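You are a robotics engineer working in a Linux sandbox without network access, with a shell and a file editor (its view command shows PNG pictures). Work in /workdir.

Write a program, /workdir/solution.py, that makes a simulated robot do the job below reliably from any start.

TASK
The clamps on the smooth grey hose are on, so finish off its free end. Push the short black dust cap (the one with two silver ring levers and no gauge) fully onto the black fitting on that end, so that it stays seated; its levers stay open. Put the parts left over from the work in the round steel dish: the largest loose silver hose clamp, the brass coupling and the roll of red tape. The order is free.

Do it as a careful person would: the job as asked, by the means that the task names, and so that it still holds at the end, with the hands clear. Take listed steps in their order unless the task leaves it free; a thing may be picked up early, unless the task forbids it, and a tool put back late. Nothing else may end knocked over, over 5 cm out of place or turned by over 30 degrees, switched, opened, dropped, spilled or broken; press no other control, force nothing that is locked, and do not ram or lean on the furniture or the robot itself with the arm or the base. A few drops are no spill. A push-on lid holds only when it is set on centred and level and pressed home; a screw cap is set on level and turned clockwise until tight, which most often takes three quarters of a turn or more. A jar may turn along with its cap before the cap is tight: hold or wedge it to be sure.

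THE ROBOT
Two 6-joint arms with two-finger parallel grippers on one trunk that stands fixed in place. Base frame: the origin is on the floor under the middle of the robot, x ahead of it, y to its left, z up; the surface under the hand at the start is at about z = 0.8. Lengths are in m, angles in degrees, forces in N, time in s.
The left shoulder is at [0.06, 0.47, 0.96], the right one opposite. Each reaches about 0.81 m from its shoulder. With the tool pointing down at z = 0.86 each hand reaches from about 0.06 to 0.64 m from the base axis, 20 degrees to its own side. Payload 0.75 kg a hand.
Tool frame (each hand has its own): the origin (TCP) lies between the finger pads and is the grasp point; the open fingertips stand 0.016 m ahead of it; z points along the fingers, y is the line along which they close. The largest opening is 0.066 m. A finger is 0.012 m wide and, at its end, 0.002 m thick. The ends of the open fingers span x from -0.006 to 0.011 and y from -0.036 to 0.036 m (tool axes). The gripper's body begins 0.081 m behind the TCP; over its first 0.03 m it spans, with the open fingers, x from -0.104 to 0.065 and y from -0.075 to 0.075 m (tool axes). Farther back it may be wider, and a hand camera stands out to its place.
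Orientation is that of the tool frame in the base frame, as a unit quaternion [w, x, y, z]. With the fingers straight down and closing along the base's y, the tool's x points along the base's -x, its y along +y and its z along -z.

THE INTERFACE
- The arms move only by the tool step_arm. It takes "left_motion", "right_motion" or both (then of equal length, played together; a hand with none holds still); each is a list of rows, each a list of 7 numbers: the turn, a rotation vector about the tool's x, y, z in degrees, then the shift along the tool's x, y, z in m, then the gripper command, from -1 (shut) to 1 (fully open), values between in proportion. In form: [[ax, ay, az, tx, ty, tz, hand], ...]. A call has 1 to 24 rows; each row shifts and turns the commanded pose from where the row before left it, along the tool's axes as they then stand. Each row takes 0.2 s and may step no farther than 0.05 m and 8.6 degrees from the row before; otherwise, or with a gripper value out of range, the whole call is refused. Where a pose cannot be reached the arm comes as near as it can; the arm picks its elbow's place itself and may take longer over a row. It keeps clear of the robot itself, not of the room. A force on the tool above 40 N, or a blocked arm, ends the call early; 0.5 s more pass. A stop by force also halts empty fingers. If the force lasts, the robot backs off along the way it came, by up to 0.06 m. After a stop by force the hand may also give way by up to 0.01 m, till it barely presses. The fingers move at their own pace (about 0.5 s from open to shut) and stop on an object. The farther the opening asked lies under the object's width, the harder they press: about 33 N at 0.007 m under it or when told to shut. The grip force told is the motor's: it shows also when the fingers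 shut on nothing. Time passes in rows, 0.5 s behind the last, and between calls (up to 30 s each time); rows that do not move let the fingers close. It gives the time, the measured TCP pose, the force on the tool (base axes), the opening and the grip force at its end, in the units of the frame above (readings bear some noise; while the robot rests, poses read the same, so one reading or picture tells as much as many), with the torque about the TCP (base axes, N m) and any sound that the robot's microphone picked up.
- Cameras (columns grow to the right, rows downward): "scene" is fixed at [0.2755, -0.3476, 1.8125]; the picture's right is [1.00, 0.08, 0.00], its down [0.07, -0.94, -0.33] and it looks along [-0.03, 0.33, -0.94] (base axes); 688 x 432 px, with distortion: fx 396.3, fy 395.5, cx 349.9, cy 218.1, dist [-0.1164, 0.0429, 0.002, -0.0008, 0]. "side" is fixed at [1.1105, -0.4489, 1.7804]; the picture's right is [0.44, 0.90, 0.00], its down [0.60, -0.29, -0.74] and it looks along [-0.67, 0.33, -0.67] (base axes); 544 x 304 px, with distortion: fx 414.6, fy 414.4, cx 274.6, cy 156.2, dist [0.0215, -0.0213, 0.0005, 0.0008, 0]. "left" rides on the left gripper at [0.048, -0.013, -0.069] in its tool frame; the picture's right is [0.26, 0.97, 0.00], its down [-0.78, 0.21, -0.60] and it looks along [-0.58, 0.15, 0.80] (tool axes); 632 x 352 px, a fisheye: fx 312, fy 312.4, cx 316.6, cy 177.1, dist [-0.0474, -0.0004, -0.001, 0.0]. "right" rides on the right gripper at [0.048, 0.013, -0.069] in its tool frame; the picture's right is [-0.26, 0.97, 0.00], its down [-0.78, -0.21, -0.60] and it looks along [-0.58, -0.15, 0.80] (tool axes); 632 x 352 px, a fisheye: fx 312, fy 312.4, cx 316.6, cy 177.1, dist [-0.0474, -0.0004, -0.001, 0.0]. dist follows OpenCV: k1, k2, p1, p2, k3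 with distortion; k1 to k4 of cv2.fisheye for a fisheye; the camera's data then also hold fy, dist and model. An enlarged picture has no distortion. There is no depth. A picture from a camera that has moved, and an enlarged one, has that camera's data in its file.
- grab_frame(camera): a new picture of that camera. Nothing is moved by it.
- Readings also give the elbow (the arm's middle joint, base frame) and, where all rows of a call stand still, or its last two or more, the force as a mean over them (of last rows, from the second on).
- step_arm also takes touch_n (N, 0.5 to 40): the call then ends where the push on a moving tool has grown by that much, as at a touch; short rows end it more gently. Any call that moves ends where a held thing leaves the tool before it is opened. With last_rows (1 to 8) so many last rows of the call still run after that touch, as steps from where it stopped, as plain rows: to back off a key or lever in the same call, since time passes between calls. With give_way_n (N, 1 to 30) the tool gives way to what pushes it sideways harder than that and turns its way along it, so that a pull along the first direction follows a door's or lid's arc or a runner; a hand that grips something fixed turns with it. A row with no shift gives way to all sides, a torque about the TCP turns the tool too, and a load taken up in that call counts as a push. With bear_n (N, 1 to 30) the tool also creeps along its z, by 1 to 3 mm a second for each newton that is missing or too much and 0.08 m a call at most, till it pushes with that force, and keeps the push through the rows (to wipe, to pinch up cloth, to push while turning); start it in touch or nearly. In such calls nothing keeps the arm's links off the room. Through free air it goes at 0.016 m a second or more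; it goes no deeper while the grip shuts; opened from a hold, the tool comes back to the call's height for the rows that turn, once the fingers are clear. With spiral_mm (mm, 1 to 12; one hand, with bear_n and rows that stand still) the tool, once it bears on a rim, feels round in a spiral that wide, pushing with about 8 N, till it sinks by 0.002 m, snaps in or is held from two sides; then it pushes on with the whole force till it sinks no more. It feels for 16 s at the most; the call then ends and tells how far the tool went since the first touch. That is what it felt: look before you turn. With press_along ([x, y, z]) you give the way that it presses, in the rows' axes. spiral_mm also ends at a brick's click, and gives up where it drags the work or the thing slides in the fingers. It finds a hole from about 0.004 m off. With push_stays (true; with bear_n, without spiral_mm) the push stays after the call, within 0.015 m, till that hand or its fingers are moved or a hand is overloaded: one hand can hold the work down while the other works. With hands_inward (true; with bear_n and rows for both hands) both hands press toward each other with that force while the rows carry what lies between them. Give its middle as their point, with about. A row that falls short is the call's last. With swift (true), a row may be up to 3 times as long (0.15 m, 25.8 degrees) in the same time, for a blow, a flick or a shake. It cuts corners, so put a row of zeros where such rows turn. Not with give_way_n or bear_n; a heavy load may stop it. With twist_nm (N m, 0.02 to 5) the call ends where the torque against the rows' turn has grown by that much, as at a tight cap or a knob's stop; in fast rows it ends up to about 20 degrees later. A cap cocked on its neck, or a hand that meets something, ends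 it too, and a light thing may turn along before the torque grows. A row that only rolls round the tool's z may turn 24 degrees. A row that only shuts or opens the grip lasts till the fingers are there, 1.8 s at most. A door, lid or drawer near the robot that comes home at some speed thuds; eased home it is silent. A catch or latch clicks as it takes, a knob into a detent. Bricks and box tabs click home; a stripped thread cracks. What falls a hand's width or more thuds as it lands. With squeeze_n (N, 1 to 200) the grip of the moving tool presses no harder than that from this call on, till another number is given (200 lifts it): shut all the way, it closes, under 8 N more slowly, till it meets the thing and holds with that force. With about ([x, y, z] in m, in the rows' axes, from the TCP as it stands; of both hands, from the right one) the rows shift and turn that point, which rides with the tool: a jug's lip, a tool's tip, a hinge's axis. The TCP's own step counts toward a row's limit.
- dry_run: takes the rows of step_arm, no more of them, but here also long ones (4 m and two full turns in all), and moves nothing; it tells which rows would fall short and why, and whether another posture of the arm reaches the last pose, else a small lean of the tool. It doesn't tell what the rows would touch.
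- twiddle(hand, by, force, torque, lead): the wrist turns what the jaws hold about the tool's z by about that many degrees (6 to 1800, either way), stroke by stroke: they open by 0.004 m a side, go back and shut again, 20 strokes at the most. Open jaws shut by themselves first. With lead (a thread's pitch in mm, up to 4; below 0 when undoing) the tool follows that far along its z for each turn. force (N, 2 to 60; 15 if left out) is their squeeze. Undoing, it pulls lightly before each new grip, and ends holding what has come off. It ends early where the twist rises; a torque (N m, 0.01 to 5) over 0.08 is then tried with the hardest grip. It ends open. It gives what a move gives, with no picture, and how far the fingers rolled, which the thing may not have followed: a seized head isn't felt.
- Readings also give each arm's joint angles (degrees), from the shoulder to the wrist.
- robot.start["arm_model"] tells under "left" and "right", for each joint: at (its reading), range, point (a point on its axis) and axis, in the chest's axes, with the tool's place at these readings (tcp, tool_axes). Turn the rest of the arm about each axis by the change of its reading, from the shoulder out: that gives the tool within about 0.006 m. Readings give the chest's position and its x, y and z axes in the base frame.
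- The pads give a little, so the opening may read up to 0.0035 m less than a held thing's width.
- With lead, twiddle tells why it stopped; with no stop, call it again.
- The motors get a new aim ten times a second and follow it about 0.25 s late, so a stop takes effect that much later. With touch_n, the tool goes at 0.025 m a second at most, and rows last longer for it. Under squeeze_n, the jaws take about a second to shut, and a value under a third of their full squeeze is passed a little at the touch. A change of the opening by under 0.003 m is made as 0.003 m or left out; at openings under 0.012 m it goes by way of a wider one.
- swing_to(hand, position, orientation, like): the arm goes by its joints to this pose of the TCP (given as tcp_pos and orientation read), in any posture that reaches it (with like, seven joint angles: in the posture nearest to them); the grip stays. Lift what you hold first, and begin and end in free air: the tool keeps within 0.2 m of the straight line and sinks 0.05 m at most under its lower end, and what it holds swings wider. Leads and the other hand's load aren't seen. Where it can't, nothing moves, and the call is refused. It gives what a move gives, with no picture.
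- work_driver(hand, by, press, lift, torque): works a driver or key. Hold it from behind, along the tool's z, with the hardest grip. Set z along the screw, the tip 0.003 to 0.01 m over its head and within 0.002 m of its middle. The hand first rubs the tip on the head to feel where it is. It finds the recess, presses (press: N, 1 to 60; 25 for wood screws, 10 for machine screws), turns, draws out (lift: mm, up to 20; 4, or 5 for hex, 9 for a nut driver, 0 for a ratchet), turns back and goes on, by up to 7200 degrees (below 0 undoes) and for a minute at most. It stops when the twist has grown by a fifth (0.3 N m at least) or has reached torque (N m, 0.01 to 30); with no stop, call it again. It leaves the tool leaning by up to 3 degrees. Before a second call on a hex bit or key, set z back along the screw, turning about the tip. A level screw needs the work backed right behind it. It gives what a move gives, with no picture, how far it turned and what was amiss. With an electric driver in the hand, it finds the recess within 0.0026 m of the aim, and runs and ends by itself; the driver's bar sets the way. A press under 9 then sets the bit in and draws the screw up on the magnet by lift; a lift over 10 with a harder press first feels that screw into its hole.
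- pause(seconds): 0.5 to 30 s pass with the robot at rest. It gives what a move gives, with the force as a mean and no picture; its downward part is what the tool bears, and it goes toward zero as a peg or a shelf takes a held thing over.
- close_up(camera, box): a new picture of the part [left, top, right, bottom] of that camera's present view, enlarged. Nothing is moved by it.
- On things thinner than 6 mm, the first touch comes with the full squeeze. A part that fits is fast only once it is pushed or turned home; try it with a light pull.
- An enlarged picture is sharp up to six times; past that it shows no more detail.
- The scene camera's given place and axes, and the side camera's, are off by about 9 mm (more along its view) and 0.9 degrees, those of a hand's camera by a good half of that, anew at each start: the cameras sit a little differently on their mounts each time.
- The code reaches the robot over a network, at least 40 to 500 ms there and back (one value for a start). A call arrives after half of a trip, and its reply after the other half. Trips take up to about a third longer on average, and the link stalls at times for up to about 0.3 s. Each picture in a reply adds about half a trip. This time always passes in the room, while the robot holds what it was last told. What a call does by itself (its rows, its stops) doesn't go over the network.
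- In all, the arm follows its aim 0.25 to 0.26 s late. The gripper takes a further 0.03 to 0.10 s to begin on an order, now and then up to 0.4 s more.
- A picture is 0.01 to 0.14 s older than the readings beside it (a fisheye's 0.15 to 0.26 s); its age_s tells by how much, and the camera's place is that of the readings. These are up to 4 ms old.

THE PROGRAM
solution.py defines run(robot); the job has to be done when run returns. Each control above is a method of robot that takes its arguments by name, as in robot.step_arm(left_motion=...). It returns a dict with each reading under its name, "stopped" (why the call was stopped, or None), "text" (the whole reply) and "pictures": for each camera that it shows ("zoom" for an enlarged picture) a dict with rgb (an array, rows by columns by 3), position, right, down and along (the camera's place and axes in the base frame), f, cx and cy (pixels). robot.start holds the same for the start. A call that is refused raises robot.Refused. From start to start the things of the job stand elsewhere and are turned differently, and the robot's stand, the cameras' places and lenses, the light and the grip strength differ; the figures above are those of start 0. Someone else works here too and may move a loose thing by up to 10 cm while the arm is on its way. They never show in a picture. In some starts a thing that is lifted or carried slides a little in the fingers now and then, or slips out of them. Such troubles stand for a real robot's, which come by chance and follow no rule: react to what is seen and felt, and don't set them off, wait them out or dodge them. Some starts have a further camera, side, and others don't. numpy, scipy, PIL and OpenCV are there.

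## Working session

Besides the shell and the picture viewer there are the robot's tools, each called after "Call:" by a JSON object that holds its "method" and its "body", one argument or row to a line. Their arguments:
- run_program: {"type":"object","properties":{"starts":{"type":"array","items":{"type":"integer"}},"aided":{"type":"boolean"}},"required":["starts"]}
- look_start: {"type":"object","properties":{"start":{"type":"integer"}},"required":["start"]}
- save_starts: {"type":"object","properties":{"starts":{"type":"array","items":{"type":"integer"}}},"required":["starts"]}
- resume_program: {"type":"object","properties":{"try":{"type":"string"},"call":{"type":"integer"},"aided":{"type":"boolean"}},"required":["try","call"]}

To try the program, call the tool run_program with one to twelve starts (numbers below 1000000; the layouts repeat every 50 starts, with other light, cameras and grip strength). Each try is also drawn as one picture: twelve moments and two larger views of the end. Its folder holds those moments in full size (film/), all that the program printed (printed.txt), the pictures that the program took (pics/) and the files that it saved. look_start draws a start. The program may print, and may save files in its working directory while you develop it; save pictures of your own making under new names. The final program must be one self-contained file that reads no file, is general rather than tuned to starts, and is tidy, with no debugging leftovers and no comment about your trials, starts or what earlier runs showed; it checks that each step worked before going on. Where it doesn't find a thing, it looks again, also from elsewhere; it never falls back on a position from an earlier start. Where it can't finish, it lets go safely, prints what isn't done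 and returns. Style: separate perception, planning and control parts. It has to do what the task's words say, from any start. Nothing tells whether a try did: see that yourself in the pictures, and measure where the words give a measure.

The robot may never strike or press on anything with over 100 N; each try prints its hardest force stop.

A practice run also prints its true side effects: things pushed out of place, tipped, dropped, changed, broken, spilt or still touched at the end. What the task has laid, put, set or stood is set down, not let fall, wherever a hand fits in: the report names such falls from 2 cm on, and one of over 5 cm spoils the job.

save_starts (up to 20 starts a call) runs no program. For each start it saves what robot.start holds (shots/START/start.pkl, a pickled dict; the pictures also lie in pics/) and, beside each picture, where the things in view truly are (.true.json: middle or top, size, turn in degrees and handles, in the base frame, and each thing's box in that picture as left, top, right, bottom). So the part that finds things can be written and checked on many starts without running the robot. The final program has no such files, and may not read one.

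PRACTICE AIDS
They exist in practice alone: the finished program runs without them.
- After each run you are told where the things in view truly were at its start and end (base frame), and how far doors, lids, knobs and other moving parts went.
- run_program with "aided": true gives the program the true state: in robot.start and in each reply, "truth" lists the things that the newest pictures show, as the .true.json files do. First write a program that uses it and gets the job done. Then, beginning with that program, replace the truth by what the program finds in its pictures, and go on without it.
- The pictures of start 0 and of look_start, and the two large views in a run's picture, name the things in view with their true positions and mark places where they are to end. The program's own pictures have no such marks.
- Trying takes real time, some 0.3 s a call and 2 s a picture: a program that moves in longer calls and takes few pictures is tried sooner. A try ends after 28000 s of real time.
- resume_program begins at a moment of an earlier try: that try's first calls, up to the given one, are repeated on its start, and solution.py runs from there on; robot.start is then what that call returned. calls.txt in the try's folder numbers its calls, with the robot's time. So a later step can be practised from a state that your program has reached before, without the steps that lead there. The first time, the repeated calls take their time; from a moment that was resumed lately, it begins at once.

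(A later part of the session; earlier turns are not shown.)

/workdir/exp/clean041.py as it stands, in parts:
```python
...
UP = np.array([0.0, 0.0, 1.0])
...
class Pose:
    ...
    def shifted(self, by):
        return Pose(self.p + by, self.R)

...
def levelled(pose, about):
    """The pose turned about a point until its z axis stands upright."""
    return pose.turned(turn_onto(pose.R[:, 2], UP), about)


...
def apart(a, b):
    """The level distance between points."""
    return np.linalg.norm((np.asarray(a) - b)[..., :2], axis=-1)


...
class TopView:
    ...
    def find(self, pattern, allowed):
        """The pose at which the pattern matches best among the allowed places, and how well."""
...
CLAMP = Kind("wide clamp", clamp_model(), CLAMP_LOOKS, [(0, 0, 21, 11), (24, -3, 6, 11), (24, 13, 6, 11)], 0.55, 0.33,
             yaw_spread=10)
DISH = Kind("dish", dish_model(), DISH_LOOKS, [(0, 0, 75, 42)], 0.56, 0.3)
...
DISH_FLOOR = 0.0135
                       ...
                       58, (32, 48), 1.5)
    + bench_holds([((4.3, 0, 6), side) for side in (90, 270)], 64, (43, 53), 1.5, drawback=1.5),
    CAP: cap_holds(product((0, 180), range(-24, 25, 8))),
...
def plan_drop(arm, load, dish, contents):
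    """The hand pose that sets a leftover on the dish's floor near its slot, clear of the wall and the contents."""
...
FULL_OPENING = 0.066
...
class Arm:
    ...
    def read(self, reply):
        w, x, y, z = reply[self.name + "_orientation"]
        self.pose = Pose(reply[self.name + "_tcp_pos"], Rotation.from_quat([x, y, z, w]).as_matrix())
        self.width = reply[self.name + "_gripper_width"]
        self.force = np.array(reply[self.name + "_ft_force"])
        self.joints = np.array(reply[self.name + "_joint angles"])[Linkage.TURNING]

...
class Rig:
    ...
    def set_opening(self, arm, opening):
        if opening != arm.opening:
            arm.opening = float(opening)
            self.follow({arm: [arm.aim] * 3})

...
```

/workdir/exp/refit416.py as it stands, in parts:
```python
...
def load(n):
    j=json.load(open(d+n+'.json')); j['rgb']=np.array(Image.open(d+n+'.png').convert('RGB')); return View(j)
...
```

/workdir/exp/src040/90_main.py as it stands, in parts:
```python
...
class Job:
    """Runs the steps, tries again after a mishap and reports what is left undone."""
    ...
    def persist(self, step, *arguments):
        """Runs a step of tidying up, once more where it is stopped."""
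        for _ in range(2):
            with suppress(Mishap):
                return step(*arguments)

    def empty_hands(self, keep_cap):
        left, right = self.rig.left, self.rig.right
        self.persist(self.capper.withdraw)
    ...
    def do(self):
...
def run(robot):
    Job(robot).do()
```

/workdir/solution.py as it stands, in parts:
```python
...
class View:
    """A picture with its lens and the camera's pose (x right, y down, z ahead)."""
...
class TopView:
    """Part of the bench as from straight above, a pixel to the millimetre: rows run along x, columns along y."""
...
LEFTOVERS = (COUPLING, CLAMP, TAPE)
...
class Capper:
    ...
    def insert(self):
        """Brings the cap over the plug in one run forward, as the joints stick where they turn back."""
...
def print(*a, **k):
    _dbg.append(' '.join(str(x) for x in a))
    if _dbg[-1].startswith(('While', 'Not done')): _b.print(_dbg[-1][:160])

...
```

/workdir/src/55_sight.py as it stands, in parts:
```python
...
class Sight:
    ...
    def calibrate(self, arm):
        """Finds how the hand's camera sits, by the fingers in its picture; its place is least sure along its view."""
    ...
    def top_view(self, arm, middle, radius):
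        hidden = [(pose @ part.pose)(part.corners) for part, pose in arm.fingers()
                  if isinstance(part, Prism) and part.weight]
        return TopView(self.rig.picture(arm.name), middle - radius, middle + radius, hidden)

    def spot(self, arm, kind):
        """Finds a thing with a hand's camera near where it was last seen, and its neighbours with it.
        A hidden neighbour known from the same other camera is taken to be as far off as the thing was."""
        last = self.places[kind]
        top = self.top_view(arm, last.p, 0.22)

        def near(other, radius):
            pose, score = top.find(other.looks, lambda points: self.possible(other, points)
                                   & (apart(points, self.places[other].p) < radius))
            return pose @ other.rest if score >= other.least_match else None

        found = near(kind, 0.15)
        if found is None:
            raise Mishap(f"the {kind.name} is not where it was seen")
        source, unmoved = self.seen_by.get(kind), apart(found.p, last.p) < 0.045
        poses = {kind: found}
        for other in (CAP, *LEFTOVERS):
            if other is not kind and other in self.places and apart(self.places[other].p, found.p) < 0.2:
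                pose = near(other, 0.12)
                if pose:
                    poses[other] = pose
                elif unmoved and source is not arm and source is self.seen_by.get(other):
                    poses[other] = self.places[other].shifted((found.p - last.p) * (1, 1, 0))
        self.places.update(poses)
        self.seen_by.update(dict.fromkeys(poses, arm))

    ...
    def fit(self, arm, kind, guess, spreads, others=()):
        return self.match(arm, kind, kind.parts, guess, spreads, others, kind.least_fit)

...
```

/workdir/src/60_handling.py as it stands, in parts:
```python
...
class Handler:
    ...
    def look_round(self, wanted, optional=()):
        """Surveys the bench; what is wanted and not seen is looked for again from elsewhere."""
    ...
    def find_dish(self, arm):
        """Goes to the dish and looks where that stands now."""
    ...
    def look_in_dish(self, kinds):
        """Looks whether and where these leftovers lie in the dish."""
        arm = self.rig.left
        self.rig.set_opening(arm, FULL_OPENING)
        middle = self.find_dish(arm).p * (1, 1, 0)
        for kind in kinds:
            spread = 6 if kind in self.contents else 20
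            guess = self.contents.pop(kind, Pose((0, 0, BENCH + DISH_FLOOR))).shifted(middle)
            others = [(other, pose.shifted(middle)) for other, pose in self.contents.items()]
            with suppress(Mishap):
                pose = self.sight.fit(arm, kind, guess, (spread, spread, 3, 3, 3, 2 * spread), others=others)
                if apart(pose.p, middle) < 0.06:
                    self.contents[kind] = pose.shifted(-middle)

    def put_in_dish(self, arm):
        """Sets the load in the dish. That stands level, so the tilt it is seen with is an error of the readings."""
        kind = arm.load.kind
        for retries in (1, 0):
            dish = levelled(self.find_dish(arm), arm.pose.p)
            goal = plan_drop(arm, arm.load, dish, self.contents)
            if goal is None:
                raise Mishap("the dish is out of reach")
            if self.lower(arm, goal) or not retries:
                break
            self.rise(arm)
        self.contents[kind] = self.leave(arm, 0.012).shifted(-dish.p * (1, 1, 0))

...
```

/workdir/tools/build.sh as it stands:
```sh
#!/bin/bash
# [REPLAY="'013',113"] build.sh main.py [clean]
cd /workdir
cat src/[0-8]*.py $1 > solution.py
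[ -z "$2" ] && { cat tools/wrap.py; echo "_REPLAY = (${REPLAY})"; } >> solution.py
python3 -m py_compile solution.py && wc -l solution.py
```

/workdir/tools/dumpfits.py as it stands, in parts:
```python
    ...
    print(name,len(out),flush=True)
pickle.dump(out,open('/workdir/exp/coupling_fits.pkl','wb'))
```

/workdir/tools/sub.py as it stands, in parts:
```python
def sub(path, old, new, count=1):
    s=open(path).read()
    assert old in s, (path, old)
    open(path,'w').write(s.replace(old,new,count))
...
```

```bash
cd /workdir && python3 - <<'E'
exec(open('tools/sub.py').read())
sub(P,"64, (43, 53), 1.5, drawback=1.5)","64, (43, 53), 1.5, drawback=3.5)")
sub(S,'''    def spot(self, arm, kind):''','''    def glimpse(self, arm, kind, middle, radius):
        """The rough pose of a thing within this circle, by its looks alone; None where it doesn't show there."""
        pose, score = self.top_view(arm, middle, 0.22).find(kind.looks, lambda points: apart(points, middle) < radius)
        return pose if score >= kind.least_match else None

    def spot(self, arm, kind):''')
sub(H,'''        """Looks whether and where these leftovers lie in the dish."""''','''        """Looks whether and where these leftovers lie in the dish; one that leans on others is told by its colour."""''')
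sub(H,'''            with suppress(Mishap):
                pose = self.sight.fit(arm, kind, guess, (spread, spread, 3, 3, 3, 2 * spread), others=others)
                if apart(pose.p, middle) < 0.06:
                    self.contents[kind] = pose.shifted(-middle)
''','''            try:
                pose = self.sight.fit(arm, kind, guess, (spread, spread, 3, 3, 3, 2 * spread), others=others)
            except Mishap:
                pose = self.sight.glimpse(arm, kind, middle, 0.058)
                pose = pose and pose.shifted(DISH_FLOOR * UP)
            if pose and apart(pose.p, middle) < 0.06:
                self.contents[kind] = pose.shifted(-middle)
''')
sub(H,'''        """Sets the load in the dish. That stands level, so the tilt it is seen with is an error of the readings."""
        kind = arm.load.kind
        for retries in (1, 0):
            dish = levelled(self.find_dish(arm), arm.pose.p)
            goal = plan_drop(arm, arm.load, dish, self.contents)
''','''        """Sets the load in the dish; where it doesn't get down to the floor there, it may rest on the flat clamp.
        The dish stands level, so the tilt it is seen with is an error of the readings."""
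        kind = arm.load.kind
        for retries in (1, 0):
            dish = levelled(self.find_dish(arm), arm.pose.p)
            avoided = {other: pose for other, pose in self.contents.items() if retries or other is not CLAMP}
            goal = plan_drop(arm, arm.load, dish, avoided)
''')
E
awk 'length>120' src/*.py; tools/build.sh src/90_main.py; sed -n 1,200p tools/wrap.py | grep -n "REPLAY" 
```

```text
2121 solution.py
13:        if _REPLAY:
14:            s.old = _load(*_REPLAY); s.start = s.old[0][2]
```

```bash
cd /workdir && tools/build.sh src/90_main.py clean && cp solution.py exp/cur.py && tools/build.sh src/90_main.py && cat > exp/gl.py <<'E'
import json,sys,glob,numpy as np
from PIL import Image
sys.path.insert(0,'/workdir/exp')
from cur import *
def load(n):
    j=json.load(open(n+'.json')); j['rgb']=np.array(Image.open(n+'.png').convert('RGB')); return View(j)
for f in sorted(glob.glob('runs/044_start84/pics/*_left.png'))[-5:]:
    v=load(f[:-4]); m=np.array([.42,.18,0])
    top=TopView(v,m-.22,m+.22)
    print(f,[(k.name,p.p.round(3),round(s,2)) for k in LEFTOVERS for p,s in [top.find(k.looks,lambda q:apart(q,m)<0.058)]])
ims=[]
for f in sorted(glob.glob('runs/044_start110/pics/*_left.png'))[-2:]+sorted(glob.glob('runs/044_start310/pics/*_left.png'))[-1:]:
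    top=TopView(load(f[:-4]),np.array([.2,-.25,0]),np.array([.55,.15,0]))
    im=top.rgb[...,::-1].copy()
    for x in range(0,350,50): cv2.putText(im,'%.2f'%(.2+x/1000),(0,x+4),0,.4,(0,255,255)); cv2.line(im,(35,x),(400,x),(0,128,128))
    ims.append(im)
cv2.imwrite('v/a.png',np.hstack(ims))
E
python3 exp/gl.py
```

```text
1995 solution.py
2121 solution.py
runs/044_start84/pics/199_left.png [('brass coupling', array([0.465, 0.144, 0.8  ]), 0.73), ('wide clamp', array([0.426, 0.13 , 0.8  ]), 0.22), ('red tape', array([0.453, 0.191, 0.8  ]), 0.4)]
runs/044_start84/pics/206_left.png [('brass coupling', array([0.466, 0.142, 0.8  ]), 0.72), ('wide clamp', array([0.428, 0.129, 0.8  ]), 0.22), ('red tape', array([0.455, 0.19 , 0.8  ]), 0.41)]
runs/044_start84/pics/360_left.png [('brass coupling', array([0.466, 0.143, 0.8  ]), 0.74), ('wide clamp', array([0.427, 0.127, 0.8  ]), 0.25), ('red tape', array([0.455, 0.191, 0.8  ]), 0.41)]
runs/044_start84/pics/367_left.png [('brass coupling', array([0.465, 0.144, 0.8  ]), 0.74), ('wide clamp', array([0.412, 0.143, 0.8  ]), 0.26), ('red tape', array([0.452, 0.19 , 0.8  ]), 0.4)]
runs/044_start84/pics/373_left.png [('brass coupling', array([0.465, 0.145, 0.8  ]), 0.72), ('wide clamp', array([0.426, 0.128, 0.8  ]), 0.25), ('red tape', array([0.453, 0.191, 0.8  ]), 0.4)]
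```

View /workdir/v/a.png

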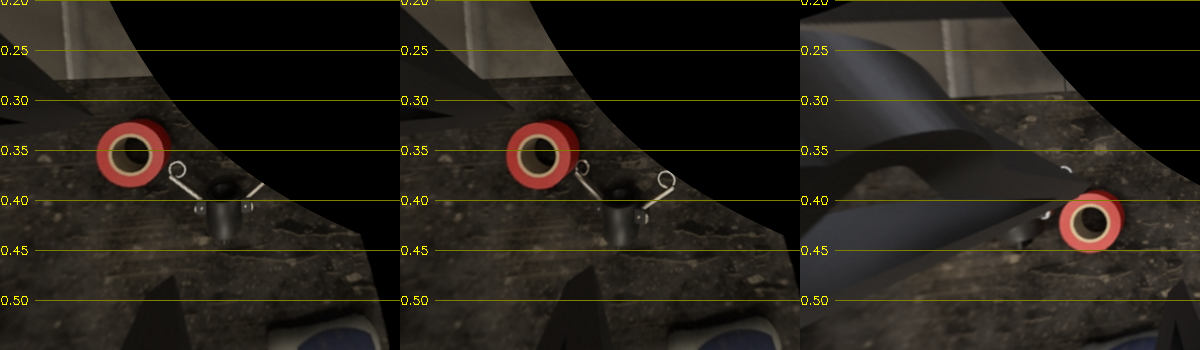

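```bash
cd /workdir && sed -n 1,30p tools/wrap.py && python3 - <<'E'
s=open('src/90_main.py').read()
s=s.replace("    Job(robot).do()","""    job = Job(robot)
    rig, sight, handler = job.rig, job.sight, job.handler
    rig.set_opening(rig.left, FULL_OPENING)
    sight.calibrate(rig.left)
    handler.look_round([DISH])
    middle = handler.find_dish(rig.left).p * (1, 1, 0)
    top = sight.top_view(rig.left, middle, 0.22)
    inside = apart(top.places, middle) < 0.08
    cv2.imwrite('top.png', np.hstack([top.rgb[..., ::-1]] + [np.dstack([top.planes[n] * 255] * 3) for n in ('red', 'gold')]))
    for k in LEFTOVERS:
        p, s = top.find(k.looks, lambda q: apart(q, middle) < 0.058)
        print(k.name, p.p - middle, s)
    print((top.planes['red'] * inside).sum(), (top.planes['gold'] * inside).sum())
""")
open('exp/main_gl.py','w').write(s)
E
REPLAY="'044_start84',157" tools/build.sh exp/main_gl.py
```

```text
import pickle as _pickle
import builtins as _b
_dbg = []
def print(*a, **k):
    _dbg.append(' '.join(str(x) for x in a))
    if _dbg[-1].startswith(('While', 'Not done')): _b.print(_dbg[-1][:160])

class _Rec:
    def __init__(s, robot):
        s._r = robot; s.start = robot.start; s.Refused = robot.Refused; s.n = 0; s.old = []
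        if _REPLAY:
            s.old = _load(*_REPLAY); s.start = s.old[0][2]
        s.log = [('start', {}, _slim(s.start))]
    def __getattr__(s, name):
        def f(**k):
            if len(s.log) < len(s.old):
                n0, k0, r = s.old[len(s.log)]
                assert n0 == name and (name != 'step_arm' or all(np.allclose(k0[m], k[m], atol=1e-6) for m in k if 'motion' in m)), ('replay differs', len(s.log), n0, name)
            else:
                r = getattr(s._r, name)(**k)
            s.log.append((name, k, _slim(r)))
            if r.get('stopped') or 'out of reach' in r['text'] or 'sound' in r['text'] or 'heard' in r['text']:
                print('   [%d] %s' % (len(s.log) - 1, name), (r.get('stopped') or '')[:90], [l[:150] for l in r['text'].split('\n') if not l.startswith(('left_', 'right_', 'chest', 'clock', 'left joints', 'right joints', 'stop'))])
            return r
        return f
def _slim(r):
    r = dict(r)
    r['pictures'] = {c: {k: v for k, v in p.items() if k != 'rgb'} for c, p in r.get('pictures', {}).items()}
2134 solution.py
```

Call:
{"method": "resume_program", "body": {
  "try": "044_start84",
  "call": 157
}}

```text
start 84: the program ran to its end; ended at 267 s after 0 calls; force stops 0; side effects: none; picture: runs/045_start84/film.png
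truly, at the start (base frame, m): wide hose clamp middle [0.472, 0.018, 0.805], turned 48.0 degrees; steel parts dish middle [0.423, 0.19, 0.821], turned 160.0 degrees; cam adapter middle [0.528, -0.331, 0.817], turned -132.0 degrees; brass coupling middle [0.344, -0.047, 0.814], turned -64.0 degrees; insulating tape middle [0.364, -0.235, 0.809], turned -116.0 degrees; dust cap second cam lever middle [0.391, -0.104, 0.818], turned to 125.0 degrees (shut 0.0, open 125.0); dust cap first cam lever middle [0.391, -0.036, 0.818], turned to 125.0 degrees (shut 0.0, open 125.0); dust cap middle [0.419, -0.07, 0.818], turned 90.0 degrees; wide clamp screw middle [0.476, 0.042, 0.805], turned to -0.0 degrees (shut 0.0, open 720.0); nut driver middle [0.578, -0.028, 0.816], turned 94.0 degrees; rear clamp screw middle [0.534, -0.359, 0.827], turned to 0.0 degrees (shut 0.0, open 1980.0); gauge coupler first cam lever middle [0.559, 0.191, 0.818], turned to 0.0 degrees (shut 0.0, open 125.0); test valve lever middle [0.566, 0.265, 0.845], turned to 0.0 degrees (shut 0.0, open 90.0); gauge coupler middle [0.582, 0.24, 0.827], turned -177.0 degrees; gauge coupler second cam lever middle [0.61, 0.193, 0.818], turned to 0.0 degrees (shut 0.0, open 125.0); outlet hose middle [0.658, -0.318, 0.847]
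truly, at the end (base frame, m): wide hose clamp middle [0.401, 0.182, 0.819], turned 158.0 degrees; steel parts dish middle [0.423, 0.19, 0.821], turned 160.0 degrees; cam adapter middle [0.528, -0.331, 0.817], turned -132.0 degrees; brass coupling middle [0.452, 0.18, 0.828], turned 64.0 degrees; insulating tape middle [0.433, 0.224, 0.837], turned -124.0 degrees; test valve lever middle [0.566, 0.265, 0.845], turned to 0.0 degrees (shut 0.0, open 90.0); gauge coupler first cam lever middle [0.559, 0.191, 0.818], turned to 0.0 degrees (shut 0.0, open 125.0); gauge coupler middle [0.582, 0.24, 0.827], turned -177.0 degrees; gauge coupler second cam lever middle [0.61, 0.193, 0.818], turned to 0.0 degrees (shut 0.0, open 125.0); dust cap first cam lever middle [0.391, -0.036, 0.818], turned to 125.0 degrees (shut 0.0, open 125.0); nut driver middle [0.578, -0.028, 0.816], turned 94.0 degrees; hose clamp middle [0.672, 0.31, 0.809], turned -170.0 degrees; dust cap middle [0.419, -0.07, 0.818], turned 90.0 degrees; clamp tray middle [0.7, 0.315, 0.815], turned 90.0 degrees; hose clamp middle [0.721, 0.267, 0.809], turned 100.0 degrees; worn rubber gasket middle [0.655, 0.45, 0.802], turned 90.0 degrees
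truly, parts that move: dust cap second cam lever turns from 0 (shut) to 125 (open) degrees: 125 at the start, 125 to 125 on the way, 125 at the end; dust cap first cam lever turns from 0 (shut) to 125 (open) degrees: 125 at the start, 125 to 125 on the way, 125 at the end; wide clamp screw turns from 0 (shut) to 720 (open) degrees: -0 at the start, -0 to -0 on the way, 0 at the end; rear clamp screw turns from 0 (shut) to 1980 (open) degrees: 0 at the start, 0 to 0 on the way, 0 at the end; gauge coupler first cam lever turns from 0 (shut) to 125 (open) degrees: 0 at the start, 0 to 0 on the way, 0 at the end; test valve lever turns from 0 (shut) to 90 (open) degrees: 0 at the start, 0 to 0 on the way, 0 at the end; gauge coupler second cam lever turns from 0 (shut) to 125 (open) degrees: 0 at the start, 0 to 0 on the way, 0 at the end; pump rocker switch turns from -12 (shut) to 12 (open) degrees: -12 at the start, -12 to -12 on the way, -12 at the end
"_motion": [arm.row(a, b) for a, b in zip(leg, leg[1:])]
                                    for arm, leg in legs.items()})
  File "solution.py", line 1186, in ask
    reply = getattr(self.robot, control)(**arguments)
  File "solution.py", line 2028, in f
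    assert n0 == name and (name != 'step_arm' or all(np.allclose(k0[m], k[m], atol=1e-6) for m in k if 'motion' in m)), ('replay differs', len(s.log), n0, name)
           ^^^^^^^^^^^^^^^^^^^^^^^^^^^^^^^^^^^^^^^^^^^^^^^^^^^^^^^^^^^^^^^^^^^^^^^^^^^^^^^^^^^^^^^^^^^^^^^^^^^^^^^^^^^
AssertionError: ('replay differs', 2, 'grab_frame', 'step_arm')
```

```bash
cd /workdir && wc -l src/*.py && grep -n "glimpse" -r src && sed -n '/def glimpse/,/^    def /p' src/55_sight.py
```

```text
  186 src/10_geometry.py
  303 src/20_fit.py
   75 src/30_models.py
  161 src/35_survey.py
   36 src/38_kinds.py
   46 src/45_linkage.py
  285 src/46_plan.py
  215 src/50_control.py
  118 src/55_sight.py
  214 src/60_handling.py
  279 src/70_capping.py
   77 src/90_main.py
 1995 total
src/60_handling.py:187:                pose = self.sight.glimpse(arm, kind, middle, 0.058)
src/55_sight.py:55:    def glimpse(self, arm, kind, middle, radius):
    def glimpse(self, arm, kind, middle, radius):
        """The rough pose of a thing within this circle, by its looks alone; None where it doesn't show there."""
        pose, score = self.top_view(arm, middle, 0.22).find(kind.looks, lambda points: apart(points, middle) < radius)
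        return pose if score >= kind.least_match else None

    def spot(self, arm, kind):
```

```bash
cd /workdir && cat src/55_sight.py src/60_handling.py src/90_main.py src/38_kinds.py
```

```text
# ---------------------------------------------------------------------------
# Control: looking, and keeping track of where things lie
# ---------------------------------------------------------------------------

class Sight:
    """Takes pictures and keeps the last seen pose of each thing on the bench, with the arm that saw it."""

    TILES = [((0.16, y, BENCH), (0.68, y + 0.46, BENCH)) for y in (-0.46, -0.21, 0.04)]

    def __init__(self, rig):
        self.rig = rig
        self.places = {}
        self.seen_by = {}

    def calibrate(self, arm):
        """Finds how the hand's camera sits, by the fingers in its picture; its place is least sure along its view."""
        view, fingers = self.rig.picture(arm.name), fingers_model(arm.width)
        guesses = [arm.pose.shifted(depth * unit(arm.pose.p - view.pose.p)) for depth in mm(0, -9, 9, -17, 17)]
        fits = [EdgeFitter(fingers, view, guess, (4, 3, 4.5, 0.5, 0.5, 0.5)).solve(8) for guess in guesses]
        seen, score = max(fits, key=lambda fit: fit[1])
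        if score > 0.2:
            arm.mount_error = arm.mount_error @ arm.pose.inv() @ seen

    def possible(self, kind, points):
        """Whether the thing, still to be dealt with, may be at these points."""
        left, right = (apart(points, arm.shoulder) for arm in (self.rig.left, self.rig.right))
        if kind is FITTING:
            return right < 0.58
        outside = apart(points, self.places[DISH].p) > 0.07 if kind is not DISH and DISH in self.places else True
        return (np.minimum(left, right) < 0.7) & outside

    def search(self, tops, kinds):
        """Enters the best match of each kind in these top views; gives the kinds not found."""
        for kind in kinds:
            pose, score = max((top.find(kind.looks, partial(self.possible, kind)) for top in tops), key=lambda f: f[1])
            self.places.pop(kind, None)
            self.seen_by.pop(kind, None)
            if score >= kind.least_match:
                self.places[kind] = pose @ kind.rest
        return [kind for kind in kinds if kind not in self.places]

    def survey(self, camera, kinds):
        """Searches the whole bench with a fixed camera."""
        tops = [TopView(self.rig.close_up(camera, list(product(*zip(low, high)))), low, high)
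                for low, high in self.TILES]
        return self.search(tops, kinds)

    def top_view(self, arm, middle, radius):
        hidden = [(pose @ part.pose)(part.corners) for part, pose in arm.fingers()
                  if isinstance(part, Prism) and part.weight]
        return TopView(self.rig.picture(arm.name), middle - radius, middle + radius, hidden)

    def glimpse(self, arm, kind, middle, radius):
        """The rough pose of a thing within this circle, by its looks alone; None where it doesn't show there."""
        pose, score = self.top_view(arm, middle, 0.22).find(kind.looks, lambda points: apart(points, middle) < radius)
        return pose if score >= kind.least_match else None

    def spot(self, arm, kind):
        """Finds a thing with a hand's camera near where it was last seen, and its neighbours with it.
        A hidden neighbour known from the same other camera is taken to be as far off as the thing was."""
        last = self.places[kind]
        top = self.top_view(arm, last.p, 0.22)

        def near(other, radius):
            pose, score = top.find(other.looks, lambda points: self.possible(other, points)
                                   & (apart(points, self.places[other].p) < radius))
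            return pose @ other.rest if score >= other.least_match else None

        found = near(kind, 0.15)
        if found is None:
            raise Mishap(f"the {kind.name} is not where it was seen")
        source, unmoved = self.seen_by.get(kind), apart(found.p, last.p) < 0.045
        poses = {kind: found}
        for other in (CAP, *LEFTOVERS):
            if other is not kind and other in self.places and apart(self.places[other].p, found.p) < 0.2:
                pose = near(other, 0.12)
                if pose:
                    poses[other] = pose
                elif unmoved and source is not arm and source is self.seen_by.get(other):
                    poses[other] = self.places[other].shifted((found.p - last.p) * (1, 1, 0))
        self.places.update(poses)
        self.seen_by.update(dict.fromkeys(poses, arm))

    def match(self, arm, kind, parts, guess, spreads, others, least):
        """The pose of a model near a guess, from an enlarged picture."""
        others = arm.fingers() + [(part, pose) for other, pose in others for part in other.parts]
        for widening in (1, 2):
            spreads = widening * np.array(spreads, float)
            points = guess(Outline(parts, guess, self.rig.lens(arm.name), others).points)[::5]
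            if len(points) < 5:
                break
            margin = ball(np.zeros(3), (4 + 1.5 * spreads[:3].max()) * MM)
            view = self.rig.close_up(arm.name, np.concatenate(points[:, None] + margin))
            pose, score = kind.fitter(parts, view, guess, spreads, others).solve()
            if score >= least:
                return pose
        raise Mishap(f"the {arm.name} hand lost sight of the {kind.name}")

    def fit(self, arm, kind, guess, spreads, others=()):
        return self.match(arm, kind, kind.parts, guess, spreads, others, kind.least_fit)

    def fit_held(self, arm, holder, guess, spreads, others=(), least=0.2):
        """The pose of the other hand's load, fitted together with that hand's fingers."""
        kind = holder.load.kind
        parts = kind.parts + placed(fingers_model(holder.width), holder.load.held.inv())
        return self.match(arm, kind, parts, guess, spreads, others, least)

    def refit_load(self, arm, spreads, others=()):
        """Looks how the load has slid and turned in the fingers; the spreads are in the tool's axes."""
        load = arm.load
        moved = self.match(arm, load.kind, placed(load.kind.parts, load.held), arm.pose, spreads, others,
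                           load.kind.least_fit)
        load.held = arm.pose.inv() @ moved @ load.held

    def obstacles(self, but):
        return footprints({kind: pose for kind, pose in self.places.items() if kind is not but})


# ---------------------------------------------------------------------------
# Control: taking things and setting them down
# ---------------------------------------------------------------------------

CARRY_HEIGHT = BENCH + 0.115


class Handler:
    """Finds loose things, takes them off the bench and sets them down."""

    # Height over the hold, the spreads of the look before (mm, degrees), and how near the hand has to come.
    STAGES = ((0.03, 8, 4, 0.004), (0.01, 3, 2, 0.003), (0.0, 3, 2, 0.002))

    def __init__(self, rig, sight):
        self.rig, self.sight = rig, sight
        self.contents = {}
        self.known_bench = []  # the footprints of things seen from close by

    def rise(self, arm):
        """Draws the hand back along its fingers, and up to where it may travel."""
        if arm.pose.p[2] < CARRY_HEIGHT - 0.02:
            clear = backed(arm.aim, 0.045)
            high = clear.shifted(max(CARRY_HEIGHT - clear.p[2], 0) * UP)
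            self.rig.move(arm, within_reach(arm, clear), within_reach(arm, high), pace=0.018)

    def park(self, *arms):
        away = [arm for arm in arms if arm.aim.gap_to(parked(arm))[0] > 0.03]
        for arm in away:
            self.rise(arm)
        if away:
            self.rig.travel({arm: parked(arm) for arm in away})

    def look_round(self, wanted, optional=()):
        """Surveys the bench; what is wanted and not seen is looked for again from elsewhere."""
        rig, sight = self.rig, self.sight
        self.park(*(arm for arm in rig.arms.values() if not arm.has(CAP)))
        missing = [kind for kind in KINDS if kind in (*wanted, *optional) and not rig.left.has(kind)]
        for camera in rig.fixed_cameras():
            missing = [kind for kind in sight.survey(camera, missing) if kind in wanted] if missing else []
        for arm, y in product(rig.arms.values(), (0.28, 0.08)):
            if missing and not arm.load:
                middle = np.array([0.4, y * arm.side, BENCH])
                rig.set_opening(arm, FULL_OPENING)
                rig.travel({arm: lookout(arm, middle, 0.09, 0.26)})
                missing = sight.search([sight.top_view(arm, middle, 0.3)], missing)
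                self.park(arm)

    def inspect(self, arm, kind):
        """Goes and looks where exactly a thing lies."""
        if kind not in self.sight.places:
            raise Mishap(f"the {kind.name} was not found")
        self.rise(arm)
        self.rig.set_opening(arm, FULL_OPENING)
        point = self.sight.places[kind].p
        # The hose ends beside a wall, so the hand keeps back from there.
        goal = lookout(arm, point + mm(0, 10, 0), 0.12) if kind is FITTING else lookout(arm, point)
        self.rig.travel({arm: goal})
        self.sight.spot(arm, kind)
        if kind is not FITTING:
            self.known_bench.append(kind.cylinders(self.sight.places[kind]))

    def ease_off(self, arm):
        """Lifts the hand a little where its fingers press on the bench."""
        for _ in range(4):
            if arm.force[2] > 12:
                self.rig.move(arm, arm.aim.shifted(0.004 * UP))

    def close_on(self, arm, kind, hold):
        """Comes down on a thing in stages, looking at each, and shuts the fingers on it; after a miss, deeper."""
        pose, short = self.sight.places[kind], 0.0
        for attempt in range(3):
            for height, spread, tilt, within in self.STAGES:
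                guess, spreads = pose, (spread,) * 3 + (tilt, tilt, kind.yaw_spread * tilt / 4)
                pose = self.sight.fit(arm, kind, guess, spreads)
                if pose.gap_to(guess)[0] > 5.5 * spread * MM:
                    raise Mishap(f"the {kind.name} has moved")
                goal = backed(pose @ hold.hand, height or short)
                self.rig.lead(arm, goal, within, 4 if height else 12)
            self.ease_off(arm)
            arrived = arm.pose.gap_to(goal)[0] < 0.004 * (1 + attempt)
            if arrived and self.rig.shut(arm, hold.widths):
                break
            short += -0.0025 if arrived else 0.0007
        else:
            raise Mishap(f"the {arm.name} hand missed the {kind.name}")
        held = arm.pose.inv() @ pose
        arm.load = Load(kind, held.shifted((0, -held(hold.hand.p)[1], 0)), arm.width, [arm.pose])

    def take(self, arm, kind, hold):
        self.rig.set_opening(arm, hold.opening)
        self.rig.travel({arm: within_reach(arm, backed(self.sight.places[kind] @ hold.hand, 0.065))})
        self.close_on(arm, kind, hold)
        del self.sight.places[kind]
        self.rise(arm)

    def let_go(self, arm, wider):
        width, arm.load = arm.load.width, None
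        self.rig.set_opening(arm, min(width + wider, FULL_OPENING))

    def lower(self, arm, goal, leeway=0.008):
        """Lowers the load until it rests; tells whether that is within the leeway of the goal's height."""
        self.rig.travel({arm: within_reach(arm, goal.shifted(0.065 * UP))})
        for height in (0.03, 0.012, 0.0):
            with suppress(Stopped):
                self.rig.lead(arm, goal.shifted(height * UP), 0.0025, 3)
            if arm.pose.p[2] > goal.p[2] + height + leeway:
                return False
        return True

    def leave(self, arm, wider):
        """Lets the load go and draws back; gives the pose that it was left in."""
        pose = arm.carried()
        self.let_go(arm, wider)
        self.rise(arm)
        return pose

    def put_on_bench(self, arm, goal):
        kind = arm.load.kind
        if not self.lower(arm, goal, leeway=0.012):
            raise Mishap(f"something is under the {kind.name}")
        pose = self.leave(arm, 0.014)
        self.sight.places[kind] = frame(np.r_[pose.p[:2], BENCH], pose.R[:, 0] * (1, 1, 0)) @ kind.rest

    def put_back(self, arm):
        """Sets the load down where it was taken."""
        self.rise(arm)
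        self.lower(arm, arm.load.trail[0])
        self.leave(arm, 0.014)

    def relay(self, giver, taker, kind, wanted):
        """Sets a thing where the taker can get a wanted hold on it; tells whether there is a way to."""
        sight = self.sight
        for other in (CAP, *LEFTOVERS):
            if other in sight.places and sight.seen_by.get(other) is not giver:
                with suppress(Mishap):
                    self.inspect(giver, other)
        bench = np.concatenate([sight.obstacles(but=FITTING), *self.known_bench])
        plan = plan_relay(giver, taker, kind, sight.places[kind], wanted, bench, sight.obstacles(but=kind))
        if plan:
            hold, there = plan
            self.take(giver, kind, hold)
            self.put_on_bench(giver, (there @ giver.load.held.inv()).shifted(-0.002 * UP))
        return bool(plan)

    def fetch(self, arm, kind, wanted):
        """Gets a thing into this hand by a wanted hold; where it lies badly for that, it is first set elsewhere."""
        rig, sight = self.rig, self.sight
        if kind not in sight.places:
            raise Mishap(f"the {kind.name} was not found")
        worker = plan_worker(arm, rig.other(arm), kind, sight.places[kind], wanted, sight.obstacles(but=kind))
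        for _ in range(4):
            self.park(rig.other(worker))
            self.inspect(worker, kind)
            holds = plan_holds(arm, wanted, sight.places[kind], sight.obstacles(but=kind))
            if holds and worker is arm:
                return self.take(arm, kind, holds[0])
            worker = arm if self.relay(worker, arm, kind, wanted) else rig.other(worker)
        raise Mishap(f"the {kind.name} is out of reach")

    def find_dish(self, arm):
        """Goes to the dish and looks where that stands now."""
        sight = self.sight
        for _ in range(3):
            if DISH in sight.places:
                self.rig.travel({arm: lookout(arm, sight.places[DISH].p, 0.025, 0.14)})
                load = [(arm.load.kind, arm.carried())] if arm.load else []
                with suppress(Mishap):
                    sight.places[DISH] = sight.fit(arm, DISH, sight.places[DISH], (18, 18, 6, 2, 2, 1), others=load)
                    return sight.places[DISH]
            self.look_round([DISH])
        raise Mishap("the dish was not found")

    def look_in_dish(self, kinds):
        """Looks whether and where these leftovers lie in the dish; one that leans on others is told by its colour."""
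        arm = self.rig.left
        self.rig.set_opening(arm, FULL_OPENING)
        middle = self.find_dish(arm).p * (1, 1, 0)
        for kind in kinds:
            spread = 6 if kind in self.contents else 20
            guess = self.contents.pop(kind, Pose((0, 0, BENCH + DISH_FLOOR))).shifted(middle)
            others = [(other, pose.shifted(middle)) for other, pose in self.contents.items()]
            try:
                pose = self.sight.fit(arm, kind, guess, (spread, spread, 3, 3, 3, 2 * spread), others=others)
            except Mishap:
                pose = self.sight.glimpse(arm, kind, middle, 0.058)
                pose = pose and pose.shifted(DISH_FLOOR * UP)
            if pose and apart(pose.p, middle) < 0.06:
                self.contents[kind] = pose.shifted(-middle)

    def put_in_dish(self, arm):
        """Sets the load in the dish; where it doesn't get down to the floor there, it may rest on the flat clamp.
        The dish stands level, so the tilt it is seen with is an error of the readings."""
        kind = arm.load.kind
        for retries in (1, 0):
            dish = levelled(self.find_dish(arm), arm.pose.p)
            avoided = {other: pose for other, pose in self.contents.items() if retries or other is not CLAMP}
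            goal = plan_drop(arm, arm.load, dish, avoided)
            if goal is None:
                raise Mishap("the dish is out of reach")
            if self.lower(arm, goal) or not retries:
                break
            self.rise(arm)
        self.contents[kind] = self.leave(arm, 0.012).shifted(-dish.p * (1, 1, 0))

    def stow(self, kind):
        """Puts a leftover in the dish."""
        if kind in self.sight.places:
            self.fetch(self.rig.left, kind, HOLDS[kind])
            self.put_in_dish(self.rig.left)
        self.look_in_dish([kind])
        if kind not in self.contents:
            raise Mishap(f"the {kind.name} is not seen in the dish")


# ---------------------------------------------------------------------------
# The job
# ---------------------------------------------------------------------------

class Job:
    """Runs the steps, tries again after a mishap and reports what is left undone."""

    PASSES, ATTEMPTS = 2, 3

    def __init__(self, robot):
        self.rig = Rig(robot)
        self.sight = Sight(self.rig)
        self.handler = Handler(self.rig, self.sight)
        self.capper = Capper(self.rig, self.sight, self.handler)

    def undone(self):
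        leftovers = [kind for kind in LEFTOVERS if kind not in self.handler.contents]
        return leftovers if self.capper.done() else leftovers + [CAP]

    def persist(self, step, *arguments):
        """Runs a step of tidying up, once more where it is stopped."""
        for _ in range(2):
            with suppress(Mishap):
                return step(*arguments)

    def empty_hands(self, keep_cap):
        left, right = self.rig.left, self.rig.right
        self.persist(self.capper.withdraw)
        for arm in (right, left):
            if arm is left and arm.has(CAP):
                if not keep_cap:
                    self.persist(self.capper.put_cap_down)
            elif arm.load:
                self.persist(self.handler.put_back, arm)

    def attempt(self, kind, look):
        """One try at a leftover or the cap; tells whether it worked."""
        try:
            if look:
                needed = [kind, FITTING] if kind is CAP else [kind]
                unknown = [fixture for fixture in (DISH, FITTING) if fixture not in self.sight.places]
                self.handler.look_round(needed + unknown, self.undone())
            if kind is CAP:
                self.capper.fit_cap()
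            else:
                self.handler.stow(kind)
            return True
        except Mishap as mishap:
            print(f"While dealing with the {kind.name}: {mishap}.")
            self.empty_hands(keep_cap=True)
            return False

    def do(self):
        for arm in self.rig.arms.values():
            self.persist(self.sight.calibrate, arm)
        look = True
        for _ in range(self.PASSES):
            for kind in self.undone():
                for _ in range(self.ATTEMPTS):
                    look = not self.attempt(kind, look or kind not in self.sight.places and not self.rig.left.load)
                    if not look:
                        break
            self.empty_hands(keep_cap=False)
            self.persist(self.handler.park, self.rig.right)
            self.persist(self.handler.look_in_dish, list(self.handler.contents))
            look = True
            if not self.undone():
                break
        self.persist(self.handler.park, self.rig.left, self.rig.right)
        for kind in self.undone():
            print(f"Not done: the {kind.name} is not", "seated on the fitting." if kind is CAP else "seen in the dish.")


def run(robot):
    Job(robot).do()


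@dataclass(eq=False)
class Kind:
    """A thing of the job. Its footprint lists upright cylinders (x, y, radius, top), in mm."""

    name: str
    parts: list
    looks: Pattern
    footprint: list
    least_match: float
    least_fit: float
    rest: Pose = Pose()
    fitter: type = EdgeFitter
    yaw_spread: float = 1.0

    def cylinders(self, pose):
        table = np.array(self.footprint) * MM
        foot = pose.p[2] - self.rest.p[2]
        return np.column_stack([pose(table[:, :3] * (1, 1, 0))[:, :2], table[:, 2], foot + table[:, 3]])


TAPE = Kind("red tape", tape_model(), TAPE_LOOKS, [(0, 0, 31, 19)], 0.6, 0.35)
COUPLING = Kind("brass coupling", coupling_model(), COUPLING_LOOKS, [(x, 0, 17, 27) for x in (-13, 0, 13)], 0.6, 0.4,
                fitter=BrassFitter, yaw_spread=7)
CLAMP = Kind("wide clamp", clamp_model(), CLAMP_LOOKS, [(0, 0, 21, 11), (24, -3, 6, 11), (24, 13, 6, 11)], 0.55, 0.33,
             yaw_spread=10)
DISH = Kind("dish", dish_model(), DISH_LOOKS, [(0, 0, 75, 42)], 0.56, 0.3)
CAP = Kind("dust cap", cap_model(), CAP_LOOKS,
           [(-12, 0, 27, 36), (-32, 0, 19, 36)] + [(x, s * y, r, 23) for s in (1, -1)
                                                   for x, y, r in ((3, 33, 9), (21, 46, 11))],
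           0.62, 0.28, rest=Pose(mm(0, 0, 18)), yaw_spread=5)
FITTING = Kind("hose fitting", fitting_model(), FITTING_LOOKS, [(-15, 0, 18, 35), (-50, 0, 26, 45), (-100, 0, 30, 60)],
               0.7, 0.3, rest=frame(mm(0, 0, 21), (1, 0, 0.09)), yaw_spread=6)
LEFTOVERS = (COUPLING, CLAMP, TAPE)
KINDS = (DISH, FITTING, CAP, *LEFTOVERS)
```

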